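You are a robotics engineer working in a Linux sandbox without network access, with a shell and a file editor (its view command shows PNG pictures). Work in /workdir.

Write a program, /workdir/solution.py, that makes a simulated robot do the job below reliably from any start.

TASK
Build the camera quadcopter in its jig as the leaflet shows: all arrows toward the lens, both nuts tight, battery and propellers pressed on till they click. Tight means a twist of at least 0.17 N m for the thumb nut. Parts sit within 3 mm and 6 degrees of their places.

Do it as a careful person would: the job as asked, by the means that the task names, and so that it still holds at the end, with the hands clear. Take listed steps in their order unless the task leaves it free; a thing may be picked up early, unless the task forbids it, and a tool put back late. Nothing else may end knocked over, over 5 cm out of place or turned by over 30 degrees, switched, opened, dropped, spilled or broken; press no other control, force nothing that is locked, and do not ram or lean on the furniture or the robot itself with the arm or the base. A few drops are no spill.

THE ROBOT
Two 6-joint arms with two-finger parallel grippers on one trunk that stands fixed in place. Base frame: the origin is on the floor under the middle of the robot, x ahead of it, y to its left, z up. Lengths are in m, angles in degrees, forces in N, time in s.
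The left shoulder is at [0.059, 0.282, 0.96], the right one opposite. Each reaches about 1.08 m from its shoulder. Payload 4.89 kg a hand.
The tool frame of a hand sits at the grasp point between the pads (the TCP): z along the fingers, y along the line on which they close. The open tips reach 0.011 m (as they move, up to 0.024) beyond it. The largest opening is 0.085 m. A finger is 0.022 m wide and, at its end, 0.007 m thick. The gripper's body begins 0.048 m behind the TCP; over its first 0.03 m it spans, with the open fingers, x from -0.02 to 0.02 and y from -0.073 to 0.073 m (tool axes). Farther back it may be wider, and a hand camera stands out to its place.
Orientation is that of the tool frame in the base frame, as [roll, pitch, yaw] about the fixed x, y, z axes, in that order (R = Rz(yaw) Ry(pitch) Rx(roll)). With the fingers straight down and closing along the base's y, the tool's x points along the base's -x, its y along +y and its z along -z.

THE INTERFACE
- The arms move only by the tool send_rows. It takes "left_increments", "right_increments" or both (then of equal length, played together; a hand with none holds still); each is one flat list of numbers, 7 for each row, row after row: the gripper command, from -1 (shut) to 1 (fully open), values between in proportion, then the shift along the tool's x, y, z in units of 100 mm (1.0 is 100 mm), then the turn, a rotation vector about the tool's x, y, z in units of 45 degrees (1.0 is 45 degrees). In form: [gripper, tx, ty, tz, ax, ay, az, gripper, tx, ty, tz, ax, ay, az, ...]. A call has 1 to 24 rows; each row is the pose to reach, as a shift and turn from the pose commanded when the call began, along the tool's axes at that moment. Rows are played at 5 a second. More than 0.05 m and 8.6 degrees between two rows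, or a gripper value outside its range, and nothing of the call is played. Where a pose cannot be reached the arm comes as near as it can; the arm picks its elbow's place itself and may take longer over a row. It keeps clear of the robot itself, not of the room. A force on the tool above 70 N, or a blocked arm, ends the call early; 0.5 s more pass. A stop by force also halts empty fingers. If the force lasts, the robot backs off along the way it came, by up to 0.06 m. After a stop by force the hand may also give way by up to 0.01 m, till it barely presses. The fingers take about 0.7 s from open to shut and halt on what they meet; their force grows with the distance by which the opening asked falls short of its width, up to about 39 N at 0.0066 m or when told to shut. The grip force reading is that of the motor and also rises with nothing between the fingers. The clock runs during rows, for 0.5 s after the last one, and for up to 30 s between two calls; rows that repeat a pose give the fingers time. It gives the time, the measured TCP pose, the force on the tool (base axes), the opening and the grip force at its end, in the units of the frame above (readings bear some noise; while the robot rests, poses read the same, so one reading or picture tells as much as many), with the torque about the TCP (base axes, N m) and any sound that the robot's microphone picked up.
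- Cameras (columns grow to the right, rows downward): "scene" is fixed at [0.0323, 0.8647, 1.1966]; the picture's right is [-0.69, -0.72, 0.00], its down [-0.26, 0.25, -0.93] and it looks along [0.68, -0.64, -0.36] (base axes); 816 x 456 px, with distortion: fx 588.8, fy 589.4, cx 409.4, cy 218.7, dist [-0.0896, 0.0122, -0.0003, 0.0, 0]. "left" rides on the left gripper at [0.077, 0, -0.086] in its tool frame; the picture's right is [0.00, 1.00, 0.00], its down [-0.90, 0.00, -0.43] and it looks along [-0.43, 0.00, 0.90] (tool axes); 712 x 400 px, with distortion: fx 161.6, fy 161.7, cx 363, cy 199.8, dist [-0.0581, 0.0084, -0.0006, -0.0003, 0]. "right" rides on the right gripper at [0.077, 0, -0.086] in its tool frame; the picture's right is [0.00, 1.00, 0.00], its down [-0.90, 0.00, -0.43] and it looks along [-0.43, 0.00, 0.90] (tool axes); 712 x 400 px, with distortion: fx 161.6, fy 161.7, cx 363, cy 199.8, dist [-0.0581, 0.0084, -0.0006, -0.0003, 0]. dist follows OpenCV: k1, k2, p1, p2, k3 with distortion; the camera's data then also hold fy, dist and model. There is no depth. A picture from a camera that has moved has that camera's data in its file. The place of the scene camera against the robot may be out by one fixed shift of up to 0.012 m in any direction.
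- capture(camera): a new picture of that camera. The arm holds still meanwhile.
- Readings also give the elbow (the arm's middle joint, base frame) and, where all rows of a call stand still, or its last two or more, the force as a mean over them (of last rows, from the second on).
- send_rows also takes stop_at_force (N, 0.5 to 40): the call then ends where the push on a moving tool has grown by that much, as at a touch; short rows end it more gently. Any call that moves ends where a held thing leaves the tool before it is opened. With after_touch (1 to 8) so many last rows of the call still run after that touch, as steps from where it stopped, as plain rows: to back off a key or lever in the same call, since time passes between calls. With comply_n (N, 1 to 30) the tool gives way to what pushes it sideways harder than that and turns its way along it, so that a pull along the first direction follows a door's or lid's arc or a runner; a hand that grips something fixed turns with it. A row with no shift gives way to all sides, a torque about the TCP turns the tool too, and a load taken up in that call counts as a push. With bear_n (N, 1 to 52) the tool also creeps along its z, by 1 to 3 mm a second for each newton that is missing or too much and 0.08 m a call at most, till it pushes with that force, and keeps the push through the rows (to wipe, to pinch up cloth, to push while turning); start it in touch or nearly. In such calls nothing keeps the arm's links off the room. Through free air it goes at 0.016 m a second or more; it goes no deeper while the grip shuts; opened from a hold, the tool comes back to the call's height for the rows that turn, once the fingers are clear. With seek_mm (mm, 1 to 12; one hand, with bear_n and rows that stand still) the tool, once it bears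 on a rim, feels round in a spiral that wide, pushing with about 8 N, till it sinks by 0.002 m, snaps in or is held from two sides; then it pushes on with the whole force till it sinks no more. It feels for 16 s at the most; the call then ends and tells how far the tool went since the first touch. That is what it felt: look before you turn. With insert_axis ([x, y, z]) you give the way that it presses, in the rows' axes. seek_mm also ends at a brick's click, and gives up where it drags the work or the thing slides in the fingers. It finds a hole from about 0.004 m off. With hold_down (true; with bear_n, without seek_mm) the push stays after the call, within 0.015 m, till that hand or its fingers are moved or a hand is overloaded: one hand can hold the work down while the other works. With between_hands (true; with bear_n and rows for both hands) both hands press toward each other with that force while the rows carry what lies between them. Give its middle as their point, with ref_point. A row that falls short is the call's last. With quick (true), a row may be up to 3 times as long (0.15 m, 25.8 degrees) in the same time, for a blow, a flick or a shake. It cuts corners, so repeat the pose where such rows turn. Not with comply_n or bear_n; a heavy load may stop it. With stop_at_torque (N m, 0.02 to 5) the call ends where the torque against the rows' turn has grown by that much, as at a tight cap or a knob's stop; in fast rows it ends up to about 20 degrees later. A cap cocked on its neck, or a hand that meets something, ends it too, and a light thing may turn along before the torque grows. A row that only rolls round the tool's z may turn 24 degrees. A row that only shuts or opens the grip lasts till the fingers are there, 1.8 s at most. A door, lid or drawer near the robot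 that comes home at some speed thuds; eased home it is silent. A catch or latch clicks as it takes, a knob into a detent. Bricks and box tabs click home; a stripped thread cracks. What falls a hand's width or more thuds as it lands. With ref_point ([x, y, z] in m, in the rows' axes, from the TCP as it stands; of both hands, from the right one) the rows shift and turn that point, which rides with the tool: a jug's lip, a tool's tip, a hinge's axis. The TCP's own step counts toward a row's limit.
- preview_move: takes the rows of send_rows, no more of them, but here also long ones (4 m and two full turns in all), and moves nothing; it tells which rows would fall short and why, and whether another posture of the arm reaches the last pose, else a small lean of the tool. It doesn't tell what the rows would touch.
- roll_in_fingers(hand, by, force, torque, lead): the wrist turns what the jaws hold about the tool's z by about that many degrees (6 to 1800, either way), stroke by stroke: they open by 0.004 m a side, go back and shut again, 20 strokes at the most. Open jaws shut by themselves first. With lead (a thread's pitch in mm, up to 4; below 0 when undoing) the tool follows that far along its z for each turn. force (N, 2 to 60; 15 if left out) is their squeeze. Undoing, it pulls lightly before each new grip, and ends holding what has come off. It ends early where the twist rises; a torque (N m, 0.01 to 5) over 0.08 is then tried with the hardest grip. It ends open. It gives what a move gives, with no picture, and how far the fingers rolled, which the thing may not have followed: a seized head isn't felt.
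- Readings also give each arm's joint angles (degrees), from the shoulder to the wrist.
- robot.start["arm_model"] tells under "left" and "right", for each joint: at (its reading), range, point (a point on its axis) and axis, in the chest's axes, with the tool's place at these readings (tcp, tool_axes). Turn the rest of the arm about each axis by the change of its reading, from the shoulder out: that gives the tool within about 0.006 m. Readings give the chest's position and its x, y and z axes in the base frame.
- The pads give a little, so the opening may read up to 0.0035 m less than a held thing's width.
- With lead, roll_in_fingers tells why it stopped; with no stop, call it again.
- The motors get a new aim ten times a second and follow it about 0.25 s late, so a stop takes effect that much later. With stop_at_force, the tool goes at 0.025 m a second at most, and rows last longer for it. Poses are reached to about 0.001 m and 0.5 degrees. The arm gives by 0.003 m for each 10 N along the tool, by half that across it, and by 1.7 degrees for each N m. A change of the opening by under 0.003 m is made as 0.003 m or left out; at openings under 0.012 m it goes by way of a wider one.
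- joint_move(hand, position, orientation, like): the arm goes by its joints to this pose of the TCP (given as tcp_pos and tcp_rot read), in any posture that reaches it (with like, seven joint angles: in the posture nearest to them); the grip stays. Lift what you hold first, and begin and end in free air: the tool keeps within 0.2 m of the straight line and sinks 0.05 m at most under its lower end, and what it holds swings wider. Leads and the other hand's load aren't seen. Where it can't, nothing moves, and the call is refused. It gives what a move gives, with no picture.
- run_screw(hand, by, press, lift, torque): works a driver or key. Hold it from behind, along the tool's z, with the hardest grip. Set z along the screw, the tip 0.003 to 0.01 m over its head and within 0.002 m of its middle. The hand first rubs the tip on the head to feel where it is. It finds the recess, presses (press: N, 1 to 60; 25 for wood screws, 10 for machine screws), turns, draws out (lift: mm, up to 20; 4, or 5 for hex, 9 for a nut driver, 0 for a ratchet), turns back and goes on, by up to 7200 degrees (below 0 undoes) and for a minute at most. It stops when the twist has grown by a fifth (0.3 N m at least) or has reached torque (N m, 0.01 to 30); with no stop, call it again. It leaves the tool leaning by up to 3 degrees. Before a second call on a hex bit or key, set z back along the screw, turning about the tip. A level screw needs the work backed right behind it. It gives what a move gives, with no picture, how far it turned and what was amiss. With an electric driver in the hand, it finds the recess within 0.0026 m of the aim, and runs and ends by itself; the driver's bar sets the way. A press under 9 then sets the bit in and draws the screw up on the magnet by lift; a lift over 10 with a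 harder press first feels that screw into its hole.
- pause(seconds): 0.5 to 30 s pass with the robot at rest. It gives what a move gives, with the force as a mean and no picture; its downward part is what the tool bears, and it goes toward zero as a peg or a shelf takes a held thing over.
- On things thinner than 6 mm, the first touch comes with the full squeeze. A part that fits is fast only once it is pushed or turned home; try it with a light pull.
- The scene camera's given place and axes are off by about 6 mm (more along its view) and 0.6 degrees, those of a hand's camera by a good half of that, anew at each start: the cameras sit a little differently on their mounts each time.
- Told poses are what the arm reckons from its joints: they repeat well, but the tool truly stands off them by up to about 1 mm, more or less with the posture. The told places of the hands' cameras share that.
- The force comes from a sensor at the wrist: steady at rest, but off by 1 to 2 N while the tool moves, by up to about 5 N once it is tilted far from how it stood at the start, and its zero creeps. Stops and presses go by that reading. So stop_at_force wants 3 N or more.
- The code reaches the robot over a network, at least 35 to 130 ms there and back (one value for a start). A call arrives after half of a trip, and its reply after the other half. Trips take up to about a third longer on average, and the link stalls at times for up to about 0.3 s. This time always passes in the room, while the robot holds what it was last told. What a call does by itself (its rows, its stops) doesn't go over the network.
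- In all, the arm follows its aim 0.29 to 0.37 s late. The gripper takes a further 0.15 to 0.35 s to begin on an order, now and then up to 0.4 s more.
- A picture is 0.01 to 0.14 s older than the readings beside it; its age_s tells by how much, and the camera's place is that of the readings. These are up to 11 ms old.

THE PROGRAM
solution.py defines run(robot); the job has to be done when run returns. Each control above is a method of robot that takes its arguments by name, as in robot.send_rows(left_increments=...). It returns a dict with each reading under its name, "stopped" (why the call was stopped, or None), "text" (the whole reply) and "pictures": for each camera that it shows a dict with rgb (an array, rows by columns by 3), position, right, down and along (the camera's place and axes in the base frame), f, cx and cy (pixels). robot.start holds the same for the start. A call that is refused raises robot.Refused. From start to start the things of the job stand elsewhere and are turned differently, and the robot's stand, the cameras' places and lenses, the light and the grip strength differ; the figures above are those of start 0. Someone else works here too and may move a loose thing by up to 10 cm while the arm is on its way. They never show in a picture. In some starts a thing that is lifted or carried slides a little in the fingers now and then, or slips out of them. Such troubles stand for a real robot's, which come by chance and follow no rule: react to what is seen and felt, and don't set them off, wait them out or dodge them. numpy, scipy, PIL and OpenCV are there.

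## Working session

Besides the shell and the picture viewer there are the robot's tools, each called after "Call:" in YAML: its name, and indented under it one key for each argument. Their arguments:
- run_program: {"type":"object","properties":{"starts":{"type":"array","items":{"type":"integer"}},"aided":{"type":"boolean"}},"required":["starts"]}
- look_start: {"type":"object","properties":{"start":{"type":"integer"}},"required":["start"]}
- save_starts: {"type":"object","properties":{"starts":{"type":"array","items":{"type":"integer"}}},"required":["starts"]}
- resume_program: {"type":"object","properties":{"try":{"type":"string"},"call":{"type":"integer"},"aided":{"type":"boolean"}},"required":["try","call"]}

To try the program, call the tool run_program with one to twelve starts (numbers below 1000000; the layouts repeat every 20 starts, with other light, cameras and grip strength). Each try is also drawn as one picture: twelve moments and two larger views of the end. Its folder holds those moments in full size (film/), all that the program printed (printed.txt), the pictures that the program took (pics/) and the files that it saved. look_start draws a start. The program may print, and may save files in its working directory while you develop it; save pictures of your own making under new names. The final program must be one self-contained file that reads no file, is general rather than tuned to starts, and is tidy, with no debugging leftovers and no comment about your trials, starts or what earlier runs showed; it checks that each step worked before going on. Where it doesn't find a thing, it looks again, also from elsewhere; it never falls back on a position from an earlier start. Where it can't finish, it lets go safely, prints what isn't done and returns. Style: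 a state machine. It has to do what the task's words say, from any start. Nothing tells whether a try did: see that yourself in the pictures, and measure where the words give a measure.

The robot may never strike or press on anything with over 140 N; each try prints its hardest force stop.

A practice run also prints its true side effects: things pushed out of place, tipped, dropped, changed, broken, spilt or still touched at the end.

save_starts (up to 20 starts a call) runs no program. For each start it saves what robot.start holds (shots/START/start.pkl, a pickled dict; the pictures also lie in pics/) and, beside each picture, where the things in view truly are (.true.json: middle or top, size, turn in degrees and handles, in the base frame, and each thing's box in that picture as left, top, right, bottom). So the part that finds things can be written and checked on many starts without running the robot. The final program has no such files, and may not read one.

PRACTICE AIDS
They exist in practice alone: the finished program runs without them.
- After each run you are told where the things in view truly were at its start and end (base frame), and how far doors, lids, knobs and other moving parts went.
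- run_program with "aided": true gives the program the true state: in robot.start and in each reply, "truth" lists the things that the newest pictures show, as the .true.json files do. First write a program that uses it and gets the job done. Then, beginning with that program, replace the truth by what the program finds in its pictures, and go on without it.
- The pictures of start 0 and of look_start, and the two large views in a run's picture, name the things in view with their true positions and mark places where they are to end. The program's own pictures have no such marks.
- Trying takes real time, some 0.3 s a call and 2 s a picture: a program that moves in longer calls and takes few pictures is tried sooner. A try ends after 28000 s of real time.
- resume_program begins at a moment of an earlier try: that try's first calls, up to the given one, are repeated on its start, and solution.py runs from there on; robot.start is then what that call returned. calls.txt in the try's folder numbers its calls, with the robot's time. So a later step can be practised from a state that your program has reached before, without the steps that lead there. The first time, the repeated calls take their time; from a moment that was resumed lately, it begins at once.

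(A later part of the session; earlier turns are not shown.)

```bash
cd /workdir/dev/src; cat e_search.py e_tumble.py
```

```text
from c_models import *  # DEV
from d_edges import *  # DEV


# ---------------------------------------------------------------- finding things on the table

SURE, PLAUSIBLE, DOUBTFUL = 0.55, 0.42, 0.3


class Plan:
    """Maps, as from straight above, of how likely each colour is at some height over the table."""

    def __init__(self, views, centre, half, step=2.5 * MM):
        self.views, self.step, self.level = views, step, centre[2]
        self.grid = plan_grid(centre, half, step)
        self.shape = self.grid.shape[:2]
        self.layers = {}

    def sightings(self, millimetres):
        """For each view: the cells it sees at this height, their tints, and how well it sees them."""
        for view in self.views:
            drop = view.eye[2] - self.level - millimetres * MM
            aside = (self.grid[..., 0] - view.eye[0]) ** 2 + (self.grid[..., 1] - view.eye[1]) ** 2
            cells = np.flatnonzero(aside < (1.7 * drop) ** 2)
            pixels = view.project(self.grid.reshape(-1, 3)[cells] + millimetres * MM * Z)
            seen = view.open(pixels)
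            cells = cells[seen]
            yield cells, view.tint_at(pixels[seen]), (1 + aside.ravel()[cells] / drop ** 2) ** -4 / drop

    def layer(self, colour, millimetres):
        if millimetres not in self.layers:
            totals, weights = np.zeros((len(CHANCES), np.prod(self.shape)), np.float32), np.full(np.prod(self.shape), 1e-3)
            for cells, tints, weight in self.sightings(millimetres):
                weights[cells] += weight
                for total, chance in zip(totals, CHANCES.values()):
                    total[cells] += np.sqrt(chance[tints].clip(0)) * weight
            self.layers[millimetres] = {name: np.square(total / weights).astype(np.float16) for name, total in zip(CHANCES, totals)}
        return self.layers[millimetres]["laden" if colour == "pink" else colour].reshape(self.shape).astype(np.float32)

    def tabletop(self):
        """The outline of the largest patch that has the table's colour."""
        patches = ndimage.label(ndimage.binary_opening(self.layer("table", 0) > 0.6, iterations=2))[0]
        return ConvexHull(self.grid[patches == 1 + np.bincount(patches.ravel())[1:].argmax()][:, :2]).equations

    def clues(self, kind, known, rim):
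        """A few spots, apart from the known things and from one another, that show most of a kind's colours."""
        seen = sum(len(points) * np.max([self.layer(colour, height) for height in (0, 6, 12, 18)], axis=0)
                   for colour, points in kind.model.patches.items() if colour not in ("hole", "metal"))
        taken = cKDTree(np.vstack([thing.skin for thing in known])[:, :2]).query(self.grid[..., :2], distance_upper_bound=7 * MM)[0] < 1
        seen = ndimage.gaussian_filter(seen * ~taken * (inset(rim, self.grid) > 5 * MM), kind.model.radius / 3 / self.step)
        spots = []
        for _ in range(4):
            spots.append(self.grid.reshape(-1, 3)[seen.argmax()])
            seen[np.linalg.norm(self.grid - spots[-1], axis=2) < 0.1] = 0
        return spots

    def peaks(self, kind, lift, count):
        """The poses at which a kind, upright and lift millimetres over the table, matches best."""
        pose, layers = stencil(kind.model, self.step)
        size, turns = len(layers[0][2]), int(np.radians(kind.period) * kind.model.radius / (2 * self.step))
        best, best_yaw = np.zeros(self.shape, np.float32), np.zeros(self.shape)
        for yaw in np.linspace(0, kind.period, max(1, turns), endpoint=False):
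            spin = cv2.getRotationMatrix2D((size // 2, size // 2), -yaw, 1)
            match = sum(cv2.filter2D(self.layer(colour, 6 * round((height + lift) / 6)), -1,
                                     cv2.warpAffine(mask, spin, (size, size)), borderType=cv2.BORDER_CONSTANT)
                        for colour, height, mask in layers)
            better = match > best
            best[better], best_yaw[better] = match[better], yaw
        tops = np.argwhere((best == ndimage.maximum_filter(best, 5)) & (best > 0.12))
        tops = sorted(map(tuple, tops), key=lambda cell: -best[cell])[:count]
        return [frame(turn(Z, best_yaw[cell]), self.grid[cell] + lift * MM * Z) @ pose for cell in tops]


def plan_grid(centre, half, step):
    """A grid of level points: rows run along y, columns along x."""
    xs, ys = (np.arange(-np.ceil(h / step), np.ceil(h / step) + 1) * step for h in np.ones(2) * half)
    return np.stack([*np.meshgrid(xs, ys), np.zeros((len(ys), len(xs)))], -1) + centre


def lying(model, rotation):
    """The pose of a model turned so, centred over the origin and standing on z = 0."""
    corners = model.vertices @ rotation.T
    return frame(rotation, np.r_[-(rotation @ model.centre)[:2], -corners[:, 2].min()])


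@functools.lru_cache(maxsize=None)
def stencil(model, step):
    """The model's look from above: for each colour its height and a mask that favours it and shuns its rim."""
    pose = lying(model, np.eye(3))
    grid = plan_grid(np.zeros(3), model.radius + 8 * MM, step)
    fine = cv2.resize(grid, None, fx=3, fy=3)
    eye = 5 * Z
    depth, which, face = model.cast(apply(inverse(pose), eye), unit(fine - eye).reshape(-1, 3) @ pose[:3, :3])
    colours = model.colours(which, face).reshape(fine.shape[:2])
    layers = []
    for colour in set(colours.ravel()) - {""}:
        patch = colours == colour
        away = ndimage.distance_transform_edt(~patch) * step / 3
        rim = (away > 1.5 * MM) & (away < 6 * MM)
        mask = cv2.resize((patch / patch.sum() - 0.7 * rim / rim.sum()).astype(np.float32), grid.shape[:2], interpolation=cv2.INTER_AREA)
        layers.append((colour, (eye[2] - np.median(depth[patch.ravel()])) / MM, 9 * mask, np.sqrt(patch.sum())))
    layers = [layer for layer in layers if layer[3] > 0.2 * max(other[3] for other in layers)]
    total = sum(layer[3] for layer in layers)
    return pose, [(colour, height, mask * np.float32(share / total)) for colour, height, mask, share in layers]


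def best_views(views, point, count):
    """The views that show a point best."""
    shown = [view for view in views if view.open(view.project(point)) and view.inside(view.project(point), 15)]
    return sorted(shown, key=lambda view: np.linalg.norm((view.eye - point) * [1.3, 1.3, 1]))[:count]


def quality(outlines):
    """How well a fitted model agrees with the pictures, in its edges and in its colours."""
    alike = sum(o.trust @ o.likeness(o.pixels - 1.5 * o.normal, o.pixels + 1.5 * o.normal) for o in outlines)
    return float(np.sqrt(support(outlines, 0.9) * alike / (sum(o.trust.sum() for o in outlines) + 5)))


def inset(rim, points):
    """How far inside a convex outline, given by its sides' equations, the points lie."""
    return -(points[..., :2] @ rim[:, :2].T + rim[:, 2]).max(-1)


def neighbours(thing, others):
    return [other for other in others if other is not thing
            and np.linalg.norm(other.centre - thing.centre) < other.model.radius + thing.model.radius + 0.03]


def screens_near(thing, others):
    """Those of the others that may stand between a camera and the thing, as (model, pose) pairs."""
    return [(other.model, other.pose) for other in neighbours(thing, others)]


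def overlap(thing, others):
    """The share of a thing that lies inside any of the others."""
    core = apply(thing.pose, thing.model.core)
    gaps = [other.gap(core) for other in neighbours(thing, others)]
    return float(np.mean(np.min(gaps, axis=0) < 0)) if gaps else 0.0


def levelled(model, pose, table):
    """The nearest pose in which a model stands upright on the table, if that is near."""
    level = frame(align(pose[:3, 2], Z) @ pose[:3, :3])
    level = shifted(level, apply(pose, model.centre) - apply(level, model.centre))
    level[2, 3] = table
    return [level] * int(np.abs(apply(pose, model.vertices) - apply(level, model.vertices)).max() < 4 * MM)


def hover(thing, others, table):
    """How far a thing is from resting on the table or on any of the others; below zero if it is sunk into them."""
    return min([thing.skin[:, 2].min() - table] + [other.gap(thing.skin).min() for other in neighbours(thing, others)])


def grounded(thing, others, table):
    """The thing, set onto what lies under it if it was fitted a little too high or too low."""
    gap = hover(thing, others, table)
    if abs(gap) < 3 * MM and abs(thing.skin[:, 2].min() - table) > 0.1 * MM:
        thing.pose = shifted(thing.pose, -gap * Z)
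    return thing


def refine(thing, views, others, table, reaches=(9, 7, 5, 3, 2), stride=2):
    """Fit a thing to the views; one that stands level on the table is held to that."""
    model, screens, guess = thing.model, screens_near(thing, others), thing.pose
    pose, outlines = fit(model, guess, views, reaches, (10 * MM, 15), screens, stride)
    thing.pose, thing.quality = min((pose @ end for end in thing.kind.ends), key=tilt), quality(outlines)
    propped = any(other.gap(thing.skin).min() < 1.5 * MM for other in neighbours(thing, others))
    trials = ([(level, reaches[-2:], 0.88 if propped else 0.7) for level in levelled(model, thing.pose, table)]
              or [(level, reaches, 1.0) for level in levelled(model, guess, table)])
    for level, reaches, share in trials:
        pose, outlines = fit(model, level, views, reaches, ((0.01, 0.01, 1e-5), (0.01, 0.01, 15)), screens, stride)
        if quality(outlines) > share * thing.quality:
            thing.pose, thing.quality = pose, quality(outlines)
    return thing


def seeds(kind, plan, known, rim):
    """Poses at which a kind might stand, the likeliest first: on the table, then higher up."""
    for lift in (0, 7, 14):
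        poses = plan.peaks(kind, lift, 60)
        centres = np.reshape([apply(pose, kind.model.centre) for pose in poses], (-1, 3))
        free = np.min([other.gap(centres) for other in known], axis=0) > (kind not in TRAYS) * 2.5 * MM
        yield from list(itertools.compress(poses, free & (inset(rim, centres) > 3 * MM)))[:kind.count + (3 if lift else 8)]


def search(kind, wanted, plan, known, rim):
    """The best matches for a kind in the plan, wanted at the most, that take no known thing's place."""
    found = []
    for seed in seeds(kind, plan, known, rim):
        centre = apply(seed, kind.model.centre)
        if any(thing.quality > SURE and np.linalg.norm((thing.centre - centre)[:2]) < 12 * MM for thing in found):
            continue
        views = best_views(plan.views, centre, 5)
        tried = [grounded(refine(Thing(kind.model, seed @ lookalike, kind), views, known, plan.level), known, plan.level)
                 for lookalike in kind.lookalikes if views]
        ranked = found + [thing for thing in tried if thing.quality > DOUBTFUL and overlap(thing, known) < 0.15]
        found = []
        for thing in sorted(ranked, key=lambda thing: -thing.quality):
            if overlap(thing, found) < 0.1 and all(np.linalg.norm(other.centre - thing.centre) > 11 * MM for other in found):
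                found.append(thing)
        if sum(thing.quality > SURE for thing in found) >= wanted:
            break
    return found[:wanted]
from e_search import *  # DEV


# ---------------------------------------------------------------- finding a part that may lie any way up

QUARTER_TURNS = Rotation.create_group("O").as_matrix()


class Surprise:
    """How much better each colour explains the pixels of a view than the known things do."""

    def __init__(self, view, colours, known, box):
        pixels = view.project(np.array(list(itertools.product(*np.linspace(*box, 5).T))))
        self.view, self.low = view, np.clip(pixels.min(0), 0, view.size - 2).astype(int)
        high = np.clip(pixels.max(0), self.low + 2, view.size).astype(int)
        grid = np.stack(np.meshgrid(*map(np.arange, self.low, high)), -1)
        self.rays, self.shape, tints = view.rays(grid), grid.shape[:2], view.tint_at(grid)
        self.depth = (view.eye[2] - box[0][2]) / np.maximum(-self.rays[:, 2], 1e-3)
        expected = np.full(len(self.rays), "table", "U6")
        for model, pose in view.screens + [(thing.model, thing.pose) for thing in known]:
            rows, self.depth[rows], expected[rows] = self.cover(model, pose)
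        near = {colour: ndimage.maximum_filter((expected == colour).reshape(self.shape), 7 if colour == "hand" else 3)
                for colour in set(expected)}
        self.depth[near.pop("hand", np.zeros(self.shape, bool)).ravel()] = 0
        explained = np.max([CHANCES[colour][tints] * patch for colour, patch in near.items()] + [0 * tints], axis=0)
        self.gains = {colour: (CHANCES[colour][tints] - explained).ravel().astype(np.float32) for colour in colours}

    def cover(self, model, pose):
        """The pixels at which a model would stand in front of all that is known, with its depth and colour there."""
        to_centre = apply(pose, model.centre) - self.view.eye
        rows = np.flatnonzero(to_centre @ to_centre - (self.rays @ to_centre) ** 2 < model.radius ** 2)
        depth, which, face = model.cast(apply(inverse(pose), self.view.eye), self.rays[rows] @ pose[:3, :3])
        front = depth < self.depth[rows]
        return rows[front], depth[front], model.colours(which, face)[front]

    def credit(self, model, pose):
        """The area that a model at a pose explains better than it was, less that which it explains worse."""
        rows, depth, colours = self.cover(model, pose)
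        areas = (depth * (self.rays[rows] @ self.view.pose[:3, 2]) ** 1.5) ** 2 / self.view.focal.prod()
        return sum(areas[colours == colour] @ gains[rows[colours == colour]] for colour, gains in self.gains.items())

    def seen(self, points):
        """Those of the points that no known thing hides, and their pixels."""
        pixels = np.rint(self.view.project(points) - self.low).astype(int)
        rows = np.flatnonzero(((pixels >= 0) & (pixels < self.shape[::-1])).all(1))
        cells = pixels[rows, 1] * self.shape[1] + pixels[rows, 0]
        clear = np.linalg.norm(points[rows] - self.view.eye, axis=1) < self.depth[cells] + MM
        return rows[clear], cells[clear]


class Rummage:
    """A search through all poses of one kind within a box over the table."""

    STEP = 2.5 * MM

    def __init__(self, kind, views, known, centre, half, rim):
        self.kind, self.views, self.known, self.table = kind, views, known, centre[2]
        self.chance, patches = np.random.default_rng(0), kind.model.patches
        self.points = np.vstack(list(patches.values())) - kind.model.centre
        self.layers = np.repeat(np.arange(len(patches)), [len(points) for points in patches.values()])
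        floor, heights = plan_grid(centre, half, self.STEP).transpose(1, 0, 2), np.arange(-1, 48) * self.STEP
        self.low, spots = floor[0, 0] + heights[0] * Z, floor.reshape(-1, 3)
        box = floor[0, 0], floor[-1, -1] + heights[-1] * Z
        self.surprises = {view: Surprise(view, patches, known, box) for view in views}
        total = np.zeros((len(patches), len(spots), len(heights)), np.float32)
        weights = np.full(total.shape[1:], 0.3, np.float32)
        for view, surprise in self.surprises.items():
            slant = np.linalg.norm((spots - view.eye)[:, :2], axis=1) / (view.eye[2] - self.table)
            near = np.flatnonzero(slant < 1.4)
            weight = (1 + slant[near] ** 2) ** -2
            weights[near] += 0.4 * weight[:, None]
            for k, height in enumerate(heights):
                rows, cells = surprise.seen(spots[near] + height * Z)
                total[:, near[rows], k] += weight[rows] * [gains[cells] for gains in surprise.gains.values()]
                weights[near[rows], k] += 0.6 * weight[rows]
        total /= weights
        self.volume = total.reshape(len(patches), *floor.shape[:2], len(heights))
        self.volume[:, inset(rim, floor) < 0] = -1
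        self.volume[:, [0, -1]] = self.volume[:, :, [0, -1]] = self.volume[..., [0, -1]] = -0.5

    def match(self, volume, rotations, centres):
        matches = np.empty(len(centres))
        for rows in (slice(start, start + 1000) for start in range(0, len(centres), 1000)):
            places = self.points @ rotations[rows].transpose(0, 2, 1) + (centres[rows] - self.low)[:, None]
            cells = np.moveaxis((places / self.STEP + 0.5).astype(np.int32), -1, 0)
            matches[rows] = volume.ravel()[np.ravel_multi_index((self.layers, *cells), volume.shape, mode="clip")].mean(1)
        return matches

    def climb(self, volume, rotations, centres, strides, keep=None, freedom=1):
        """Let poses wander uphill by random strides. Gives the best of them, in order."""
        matches = self.match(volume, rotations, centres)
        levers = np.sqrt(np.sum(self.points ** 2) / len(self.points) - np.mean(self.points ** 2, axis=0))
        for stride in strides:
            steps = self.chance.normal(size=(2, len(centres), 3)) * stride * self.chance.uniform(0.1, 1, (2, len(centres), 1))
            tried = rotations @ Rotation.from_rotvec(freedom * steps[0] / levers).as_matrix(), centres + steps[1]
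            better = (tried_matches := self.match(volume, *tried)) > matches
            rotations[better], centres[better], matches[better] = tried[0][better], tried[1][better], tried_matches[better]
        best = np.argsort(-matches)[:keep]
        return rotations[best], centres[best]

    def distinct(self, rotations, centres, count):
        """The first few poses that differ from one another."""
        ahead = rotations[:, :, 0] * bool(self.kind.period)
        ahead = ahead if self.kind.period == 360 else (ahead[:, :, None] * ahead[:, None]).reshape(-1, 9)
        traits, chosen = np.c_[centres / 0.012, rotations[:, :, 2] / 0.6, ahead / 0.6], []
        for i, trait in enumerate(traits):
            if len(chosen) < count and np.all(np.linalg.norm(traits[chosen] - trait, axis=1) > 1):
                chosen.append(i)
        return rotations[chosen], centres[chosen]

    def swarm(self, count, freedom):
        """The best of many poses that are thrown at the clues and may turn about the axes that freedom picks."""
        clues = np.argpartition(-self.volume.ravel(), 3000)[:3000]
        odds = self.volume.ravel()[clues].astype(float).clip(0.01) ** 3
        layers, *cells = np.unravel_index(self.chance.choice(clues, count, p=odds / odds.sum()), self.volume.shape)
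        anchors = (self.chance.random((count, len(self.layers))) * (layers[:, None] == self.layers)).argmax(1)
        rotations = Rotation.from_rotvec(self.chance.normal(0, 9, (count, 3)) * freedom).as_matrix()
        centres = self.low + np.transpose(cells) * self.STEP - np.einsum("nij,nj->ni", rotations, self.points[anchors])
        size, blurred = 0.3 * self.kind.model.radius, ndimage.gaussian_filter(self.volume, (0, 1.2, 1.2, 1.2))
        for rounds, stride, keep in ((8, size, count // 4), (20, size / 2, count // 12), (50, 2 * MM, None)):
            rotations, centres = self.climb(blurred, rotations, centres, [stride] * rounds, keep, freedom)
        return self.distinct(rotations, centres, 8)

    def poses(self):
        """The poses that fit the colours best: upright ones, and free ones that are tried on all their sides."""
        rotations, centres = self.swarm(12000, 1)
        axis = np.eye(3)[np.abs(rotations[0, 2]).argmax()]
        level = align(rotations[0] @ axis * np.sign(rotations[0, 2] @ axis), Z) @ rotations[0] @ QUARTER_TURNS
        groups = [self.swarm(3000, Z), self.climb(self.volume, level, np.tile(centres[0], (len(level), 1)), []),
                  self.climb(self.volume, (rotations[:, None] @ QUARTER_TURNS).reshape(-1, 3, 3),
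                             np.repeat(centres, len(level), 0), np.geomspace(3 * MM, MM, 120))]
        return [frame(rotation, centre - rotation @ self.kind.model.centre)
                for group in groups for rotation, centre in zip(*self.distinct(*group, 14))]

    def weigh(self, thing, views):
        """The colours and the edges that a thing accounts for, and how far it is from resting on anything."""
        outlines = [Outline(view, thing.model, thing.pose, screens_near(thing, self.known)).measure(1.5) for view in views]
        return (np.mean([self.surprises[view].credit(thing.model, thing.pose) for view in views]),
                (support(outlines) - 0.3) * sum(outline.trust.sum() for outline in outlines) / len(views),
                abs(hover(thing, self.known, self.table)))

    def best(self, hints):
        """The likeliest thing, at one of the hinted poses or any other, if there is a likely one."""
        things, weights = [], []
        for pose in [*hints, *self.poses()]:
            views = best_views(self.views, apply(pose, self.kind.model.centre), 5)
            thing = views and refine(Thing(self.kind.model, pose, self.kind), views, self.known, self.table, (6, 4, 3, 2, 1.5))
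            weight = thing and thing.quality > DOUBTFUL and self.weigh(thing, views)
            if weight and overlap(grounded(thing, self.known, self.table), self.known) < 0.15:
                things.append(thing)
                weights.append(weight)
        self.tried = []  # DEV
        if not things:
            return None
        colours, edges, gaps = np.transpose(weights)
        merits = (2 * colours / max(colours.max(), 0.15 * self.kind.model.radius ** 2) + 0.7 * edges / max(edges.max(), 1) - 0.07 * np.minimum(gaps / MM, 5)
                  + [0.08 * (tilt(thing.pose) < 30) for thing in things])
        self.tried = sorted(zip(merits, weights, things), key=lambda t: -t[0])  # DEV
        note("rummage", self.kind.name, [(round(float(m), 2), round(t.quality, 2), round(c[0] * 1e6), round(tilt(t.pose))) for m, c, t in self.tried[:4]])  # DEV
        best = merits.argmax()
        return things[best] if colours[best] > 0 or things[best].quality > PLAUSIBLE else None
```

```bash
cd /workdir/dev/src; cat f_jig.py g_motion.py h_world.py
```

```text
from c_models import *  # DEV
from e_tumble import *  # DEV


# ---------------------------------------------------------------- finding the jig, and the cameras' true mounts

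def find_jig(views):
    """The pose of the jig, by the pattern of its dark base plate and light pads, and how well it matches."""
    step = 4 * MM
    patch = plan_grid(np.zeros(3), 0.13, step)
    best = (-1, None)
    templates = []
    for yaw in range(0, 360, 6):
        x, y = (patch @ turn(Z, yaw))[..., :2].transpose(2, 0, 1) / MM
        pads = np.hypot(abs(x) - 77.8, abs(y) - 77.8)
        plate = np.maximum(abs(x - 12) - 68, abs(y) - 28)
        layers = [(pads < 13, (pads > 15) & (pads < 22)), ((plate > 3) & (plate < 20), plate < -1)]
        templates.append((yaw, sum(light / light.sum() - dark / dark.sum() for light, dark in layers).astype(np.float32)))
    middle = np.mean([view.eye for view in views], axis=0)
    for drop in np.arange(0.2, 0.45, 0.02):
        grid = plan_grid(middle + (0.15, 0, -drop), 0.36, step)
        shade = np.mean([sample(np.log(view.smooth.sum(2, np.float32) / SHADES + 20), view.project(grid)) for view in views], axis=0)
        shade = np.clip(shade - cv2.GaussianBlur(shade, (0, 0), 12), -0.5, 0.4)
        for yaw, template in templates:
            _, match, _, (column, row) = cv2.minMaxLoc(cv2.matchTemplate(shade, template, cv2.TM_CCORR))
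            if match > best[0]:
                spot = grid[row + len(patch) // 2, column + len(patch) // 2]
                best = match, frame(turn(Z, yaw), spot - 18 * MM * Z)
    pose, outlines = fit(JIG, best[1], views, (5, 4, 3, 2), (0.02, (0.01, 0.01, 10)))
    return pose, support(outlines, 2.5)


def calibrate(views, pose, mount, height_spread):
    """The jig's pose and the camera's mount that together explain views from several sides, and how well."""
    prior = pose
    stiffness = np.diag(0.1 / np.r_[0.01, 0.01, height_spread, np.radians([0.1, 0.1, 5]), np.array([2.2, 2.2, 3.5]) * MM, np.radians([0.22] * 3)] ** 2)
    for reach in (8, 6, 4, 3, 2, 1.5):
        outlines = []
        for view in views:
            view.remount(mount)
            outlines.append(Outline(view, JIG, pose).measure(reach))
        jacobian = np.vstack([np.c_[o.jacobian(pose[:3, 3]),
                                    -o.jacobian(o.view.eye) @ np.kron(np.eye(2), o.view.pose[:3, :3])] for o in outlines])
        weight = np.concatenate([o.weight * INDEPENDENT / max(INDEPENDENT, o.weight.sum()) for o in outlines])
        step = robust_step(jacobian, np.concatenate([o.offset for o in outlines]), weight, max(0.35, reach / 4), stiffness,
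                           np.r_[difference(prior, pose), difference(np.eye(4), mount)])
        pose, mount = nudged(pose, step[:6]), mount @ nudged(np.eye(4), step[6:])
    for view in views:
        view.remount(mount)
    return pose, mount, support(outlines)


def find_leaflet(views, jig):
    """The pose of the leaflet that stands behind the jig, by the white line of its foot."""
    plan = Plan(views, apply(jig, (-0.25, 0, 0)), (0.15, 0.5), 5 * MM)
    patch = plan_grid(np.zeros(3), (0.14, 0.24), plan.step)
    best = (-1, None)
    for yaw in range(-30, 31, 2):
        rotation = turn(Z, heading(jig) + yaw)
        x, y = np.moveaxis(patch @ rotation, -1, 0)[:2]
        foot = (abs(x + 0.01) < 0.01) & (abs(y) < 0.208)
        beside = (abs(x) < 0.02) & (abs(y) < 0.235) & ~foot
        match = cv2.filter2D(plan.layer("white", 0), -1, (foot / foot.sum() - beside / beside.sum()).astype(np.float32),
                             borderType=cv2.BORDER_CONSTANT)
        if match.max() > best[0]:
            best = match.max(), frame(rotation, plan.grid.reshape(-1, 3)[match.argmax()])
    return best[1], best[0]
from c_hand_shape import *  # DEV
from d_edges import *  # DEV


# ---------------------------------------------------------------- moving a hand

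class Setback(Exception):
    """A step did not work out; the job goes on from a new look."""


class Hand:
    """One arm with its gripper and camera."""

    def __init__(self, robot, side):
        self.robot, self.side = robot, side
        chain, chest = robot.start["arm_model"][side], np.array(robot.start["chest position"])
        points, axes = np.array(chain["point"]) + chest, np.array(chain["axis"])
        self.base, self.outward = points[0], np.sign(points[0][1])
        in_plane = points - np.outer(points @ axes[1], axes[1])
        self.span = np.linalg.norm(np.diff(in_plane[2:5], axis=0), axis=1).sum()
        self.offset = (points[6] - points[0]) @ axes[1]
        self.knuckle = abs((points[6] - points[5]) @ axes[5])
        self.length = abs((chain["tcp"] + chest - points[5]) @ axes[6])
        self.links = Model([prism(oblong(-170, 70, -55, 55), -55, 55, "hand", edges=""),
                            prism(oblong(-155, -45, 0, -1.5 * self.offset / MM), -55, 55, "hand", edges="")])
        self.mount, self.bias = np.eye(4), np.zeros(3)
        self.load, self.hold, self.sight, self.held_width = None, None, None, None
        self.clicks = 0
        self.read(robot.start)
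        self.opening = min(self.width, FULL_OPENING)

    def read(self, reply):
        angles = reply[self.side + "_tcp_rot"]
        self.pose = frame(Rotation.from_euler("xyz", angles, degrees=True).as_matrix(),
                          reply[self.side + "_tcp_pos"] + self.bias)
        self.width = reply[self.side + "_width"]
        self.force = np.array(reply[self.side + "_contact_force"])
        self.reply = reply  # DEV
        return self.listen(reply)

    def listen(self, reply):
        self.clicks += any(word in str(reply.get("heard")) for word in ("snap", "click"))
        return reply

    def gripping(self):
        return abs(self.width - self.held_width) < 2.5 * MM

    def wrist(self, position, pointing):
        """The wrist's centre, the two axes that lead to it, and how much of the arm's span is left over."""
        centre = position - self.length * pointing
        x, y, _ = (centre - self.base).T
        bearing = np.arctan2(y, x) - np.arcsin(np.clip(self.offset / np.hypot(x, y), -1, 1))
        lateral = np.array([-np.sin(bearing), np.cos(bearing), 0 * bearing]).T
        link = unit(cross(pointing, lateral))
        stretch = centre - self.knuckle * link - self.base - self.offset * lateral
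        return centre, link, lateral, self.span - np.linalg.norm(stretch, axis=-1)

    def posture(self, pose):
        """For a pose or a stack of them: the reach left over (below zero if there is none), and the last joint's angle."""
        centre, link, _, slack = self.wrist(pose[..., :3, 3], pose[..., :3, 2])
        roll = np.degrees(np.arctan2((link * pose[..., :3, 1]).sum(-1), -(link * pose[..., :3, 0]).sum(-1)))
        return np.where((centre[..., 0] > 0.3) & (abs(roll) < 168), slack, -1.0), roll

    def bodies(self, tool, opening):
        """The gripper, its camera and the wrist's links as (model, pose) pairs."""
        centre, link, lateral, _ = self.wrist(tool[:3, 3], tool[:3, 2])
        return [(hand_shape(int(round(min(opening, FULL_OPENING) / MM))), tool), (WRIST, tool),
                (self.links, frame(np.array([link, lateral, cross(link, lateral)]).T, centre))]

    def roll(self, pose):
        return self.posture(pose)[1]

    def reaches(self, pose, spare=5 * MM):
        return self.posture(pose)[0] > spare

    def posed(self, position, pointing, roll):
        link = self.wrist(position, pointing)[1]
        return frame(np.array([-link, cross(link, pointing), pointing]).T @ turn(Z, roll), position)

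    def glide(self, start, goal, pace):
        """Poses from start to goal, a row apart, that never wind the last joint through its stop."""
        rolls = self.roll(start), self.roll(goal)
        distance = np.linalg.norm(goal[:3, 3] - start[:3, 3])
        count = int(np.ceil(max(distance / (48 * MM), abs(rolls[1] - rolls[0]) / 8.3, 1e-6) / pace))
        while True:
            poses = [self.posed(start[:3, 3] + share * (goal[:3, 3] - start[:3, 3]),
                                unit(start[:3, 2] + share * (goal[:3, 2] - start[:3, 2])),
                                rolls[0] + share * (rolls[1] - rolls[0]))
                     for share in np.arange(1, count + 1) / count]
            turns = [np.linalg.norm(difference(b, a)[3:]) for a, b in zip([start] + poses, poses)]
            if np.degrees(max(turns)) < 8.3 * pace:
                return poses
            count += 1

    def send(self, steps, **options):
        """Send steps from the pose last commanded, with the opening last asked for. Gives the reason for a stop."""
        grip = np.clip(2 * self.opening / FULL_OPENING - 1, -1, 1)
        rows = [np.r_[grip, step[:3, 3] / 0.1, np.degrees(rotvec(step[:3, :3])) / 45] for step in steps]
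        return self.read(self.robot.send_rows(**{self.side + "_increments": np.concatenate(rows).tolist()}, **options))["stopped"]

    def play(self, poses, **options):
        """Go through the poses, a row for each. Gives the reason if the hand was stopped or held back."""
        stopped = None
        while poses and not stopped:
            steps = [inverse(self.pose) @ pose for pose in poses[:24]]
            turns = np.cumsum([np.linalg.norm(difference(b, a)[3:]) for a, b in zip([np.eye(4)] + steps, steps)])
            steps = steps[:max(1, int((np.degrees(turns) < 175).sum()))]
            goal, poses = poses[len(steps) - 1], poses[len(steps):]
            stopped = self.send(steps, **options) or ("bear_n" not in options and self.catch_up(goal))
            if self.load and not self.gripping():
                raise Setback(f"the {self.load.kind.name} slipped out of the fingers")
        return stopped

    def catch_up(self, goal):
        """Close the gap that a long move may leave. If the hand is held back instead, stop pushing, and say so."""
        pushed = np.zeros(3)
        for share in (0, 1):
            lag = goal[:3, 3] - self.pose[:3, 3]
            if np.linalg.norm(lag) < 1.8 * MM:
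                return None
            note("lag", lag / MM, mmdeg(difference(goal, self.pose))[3:], self.force)  # DEV
            if np.linalg.norm(self.force) < 8:
                pushed += share * lag
                self.nudge(share * lag)
        lag = goal[:3, 3] - self.pose[:3, 3]
        if np.linalg.norm(lag) < 2.5 * MM:
            return None
        self.nudge(-lag - pushed)
        return "held back"

    def nudge(self, shift):
        shares = np.linspace(0, 1, 2 + int(np.linalg.norm(shift) / 0.04))[1:]
        self.send([frame(origin=share * shift @ self.pose[:3, :3]) for share in shares])

    def move(self, *goals, pace=1.0, settle=1):
        """Go through free air by way of the goals."""
        poses, start = [], self.pose
        for goal in goals:
            poses += self.glide(start, goal, pace) if np.abs(goal - start).max() > 1e-6 else []
            start = goal
        stopped = self.play(poses + [start] * settle, quick=pace > 1)
        if stopped and "left the tool" in stopped and len(goals) == 1:
            stopped = self.play(self.glide(self.pose, start, 1) + [start] * settle)
        if stopped and np.linalg.norm(self.pose[:3, 3] - start[:3, 3]) > 4 * MM:
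            raise Setback(f"the {self.side} hand did not get where it was sent ({stopped})")

    def short_of(self, goal, way):
        return (goal[:3, 3] - self.pose[:3, 3]) @ way

    def feel(self, goal, way, step, force):
        """Go to the goal along a direction, in steps of this length, till the push grows by the force. True if it did."""
        distance = self.short_of(goal, way)
        count = max(1, int(np.ceil(abs(distance) / step)))
        poses = [shifted(goal, -way * left) for left in np.linspace(distance, 0, count + 1)[1:]]
        return bool(self.play(poses, stop_at_force=force))

    def bear(self, force):
        """Push down on what the hand touches. The arm yields outward under a load, so the push leans inward."""
        way = unit(0.12 * unit((self.base - self.pose[:3, 3]) * [1, 1, 0]) - Z)
        self.feel(shifted(self.pose, (3 + 0.5 * force) * MM * way), way, 1.5 * MM, force)

    def seek(self, millimetres):
        """Bear down lightly and feel round for the guide that the held part has just missed."""
        self.play([self.pose] * 3, bear_n=8, seek_mm=millimetres, insert_axis=(-self.pose[2, :3]).tolist())

    def set_opening(self, opening):
        self.opening = opening
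        self.play([self.pose] * 2)

    def back_off(self, distance):
        """Draw the fingers back along their length, as far as the arm's reach allows."""
        goals = [shifted(self.pose, -share * distance * self.pose[:3, 2]) for share in (1, 0.75, 0.5, 0.25)]
        self.move(next((goal for goal in goals if self.reaches(goal, 0)), goals[-1]))

    def look(self):
        picture = self.listen(self.robot.capture(camera=self.side))["pictures"][self.side]
        view = View(picture, self.pose, self.mount)
        view.screens = self.bodies(self.pose, self.width)[:1]
        view.number = len(RECORD)  # DEV
        RECORD.append(dict(picture, side=self.side, tool=self.pose, width=self.width, tag=list(TAG), mount=self.mount))  # DEV
        return view
from f_jig import *  # DEV
from g_motion import *  # DEV


# ---------------------------------------------------------------- what stands on the table, and getting about

class World:
    """The table with the jig, the parts and whatever else must not be hit."""

    BERTH = 14 * MM

    def __init__(self, hands):
        self.hands = hands
        self.jig, self.rim = None, None
        self.fixtures, self.seated, self.loose = [], [], []

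    @property
    def table(self):
        return self.jig.pose[2, 3]

    def things(self, *but):
        return [thing for thing in [self.jig, *self.fixtures, *self.seated, *self.loose] if thing not in but]

    def cloud(self, things, near=None, within=np.inf):
        """Surface points of the things, optionally only those near a point as seen from above."""
        points = np.vstack([np.zeros((0, 3))] + [thing.skin for thing in things if near is None
                                                 or np.linalg.norm((thing.centre - near)[:2]) < within + thing.model.radius])
        return points if near is None else points[np.linalg.norm((points - near)[:, :2], axis=1) < within]

    def room(self, bodies, cloud, enough):
        """How far the (model, pose) bodies stay from the cloud, counted up to enough."""
        least = enough
        for model, pose in bodies:
            corners = apply(pose, model.vertices)
            low, high = corners.min(0), corners.max(0)
            points = cloud[cloud[:, 2] > low[2] - enough]
            points = points[((points > low - enough) & (points < high + enough)).all(1)]
            least = min(least, model.nearest(apply(inverse(pose), points), enough))
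        return least

    def height(self, bodies):
        """How far the bodies stay above the table."""
        return min(apply(pose, model.vertices)[:, 2].min() for model, pose in bodies) - self.table

    def clearance(self, hand, tool, cloud, enough):
        """How far a hand at this pose, and what it holds, stay from the cloud and the table."""
        bodies = hand.bodies(tool, max(hand.opening, hand.width))
        bodies += [(hand.load.model, tool @ hand.hold)] if hand.load else []
        return min(self.room(bodies, cloud, enough), self.height(bodies))

    def headroom(self, part, pose):
        """How far a part has to rise from a pose to be clear of all that stands within its outline."""
        skin = apply(pose, part.model.skin)
        cloud = self.cloud(self.things(part), apply(pose, part.model.centre), part.model.radius + 5 * MM)
        within = cloud[cKDTree(skin[:, :2]).query(cloud[:, :2])[0] < 3 * MM]
        return max(0.0, within[:, 2].max(initial=0) - skin[:, 2].min())

    def on_jig(self, thing):
        return np.abs(apply(inverse(self.jig.pose), thing.centre)[:2]).max() < 0.1

    def rest_pose(self, hand):
        return hand.posed(hand.base + (0.36, 0.2 * hand.outward, 0.06), -Z, 0)

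    def park(self, hand):
        if np.linalg.norm(hand.pose[:3, 3] - self.rest_pose(hand)[:3, 3]) > 0.02:
            self.go(hand, self.rest_pose(hand))

    def travel(self, hand, goal, settle=1):
        """Bring a hand to the goal, with the other one out of its way."""
        for other in self.hands:
            if other is not hand:
                self.park(other)
        self.go(hand, goal, settle)

    def go(self, hand, goal, settle=1):
        route = self.route(hand, goal)
        if not route:
            raise Setback(f"there is no clear way for the {hand.side} hand")
        low = min(hand.pose[2, 3], goal[2, 3]) < self.table + 0.1
        hand.move(*route, pace=1.0 if hand.load or low else 2.0, settle=settle)

    def route(self, hand, goal):
        """Poses that lead a hand to the goal: straight if there is room, else up, across and down."""
        cloud, start = self.cloud(self.things(hand.load)), hand.pose
        ends = [(pose[:3, 3], self.clearance(hand, pose, cloud, self.BERTH)) for pose in (start, goal)]

        def passable(a, b, upright):
            for pose in hand.glide(a, b, 0.3):
                needs = [room - MM + 0.3 * np.linalg.norm((pose[:3, 3] - at) * [1, 1, not upright]) for at, room in ends]
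                need = min(3 * MM if upright else self.BERTH, *needs)
                if not hand.reaches(pose, 0) or self.clearance(hand, pose, cloud, self.BERTH) < need:
                    return False
            return True

        def routes():
            yield [goal]
            for back, height in itertools.product((0, 0.05, 0.12, 0.2), (0.065, 0.09, 0.125, 0.17, 0.3)):
                first, last = (self.raised(hand, pose, height) for pose in (start, goal))
                aside = [self.raised(hand, shifted(pose, -back * X), height) for pose in (first, last)] if back else []
                yield [first, *aside, last, goal]

        for route in routes():
            legs = list(itertools.pairwise([start] + route))
            if all(passable(a, b, len(legs) > 1 and i in (0, len(legs) - 1)) for i, (a, b) in enumerate(legs)):
                return route
        return None

    def raised(self, hand, pose, height):
        """The pose lifted to this height over the table, and drawn in as far as the arm's reach demands."""
        pose = shifted(pose, Z * max(0, self.table + height - pose[2, 3]))
        roll, inward = hand.roll(pose), unit((hand.base - pose[:3, 3]) * [1, 1, 0])
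        for step in np.arange(0, 0.15, 0.004):
            drawn = hand.posed(pose[:3, 3] + step * inward, pose[:3, 2], roll)
            if hand.reaches(drawn):
                return drawn
        return pose

    def viewpoint(self, hand, target, eye, like, size=0.0, give=0.3):
        """A pose with the camera near eye and the target in clear view, turned as much like `like` as may be."""
        cloud = self.cloud(self.things(hand.load), near=eye, within=0.4 + give)
        outward = unit((eye - hand.base) * [1, 1, 0])
        options = itertools.product(range(-180, 180, 30), (0, 8, 16, 26, 38), np.arange(0, give + 0.001, 0.02),
                                    (0, 0.015, 0.03, 0.05, 0.08))
        for yaw, lean, back, rise in sorted(options, key=lambda option: np.abs(option) @ (1, 2.5, 1500, 400)):
            rotation, spot = turn(np.cross(outward, Z), lean) @ turn(Z, yaw) @ like, eye - back * outward + rise * Z
            x, y, z = (target - spot) @ rotation @ CAMERA[:3, :3]
            extent = np.degrees(size / np.linalg.norm(target - spot))
            if not (-50 + extent < np.degrees(np.arctan2(y, z)) < 4 - extent and abs(x) < z) or rotation[2, 2] > -0.65:
                continue
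            tool = frame(rotation, spot - rotation @ CAMERA[:3, 3])
            if hand.reaches(tool, 8 * MM) and self.clearance(hand, tool, cloud, 0.013) > 0.012:
                return tool
        return None

    def observe(self, hand, target, eye, like, size=0.0, give=0.3):
        """A list with the view of the target from near eye; empty if the hand can't get there."""
        tool = self.viewpoint(hand, target, eye, like, size, give)
        if tool is None or not self.route(hand, tool):
            return []
        self.travel(hand, tool, settle=2)
        return [hand.look().balance(self.jig.pose)]
```

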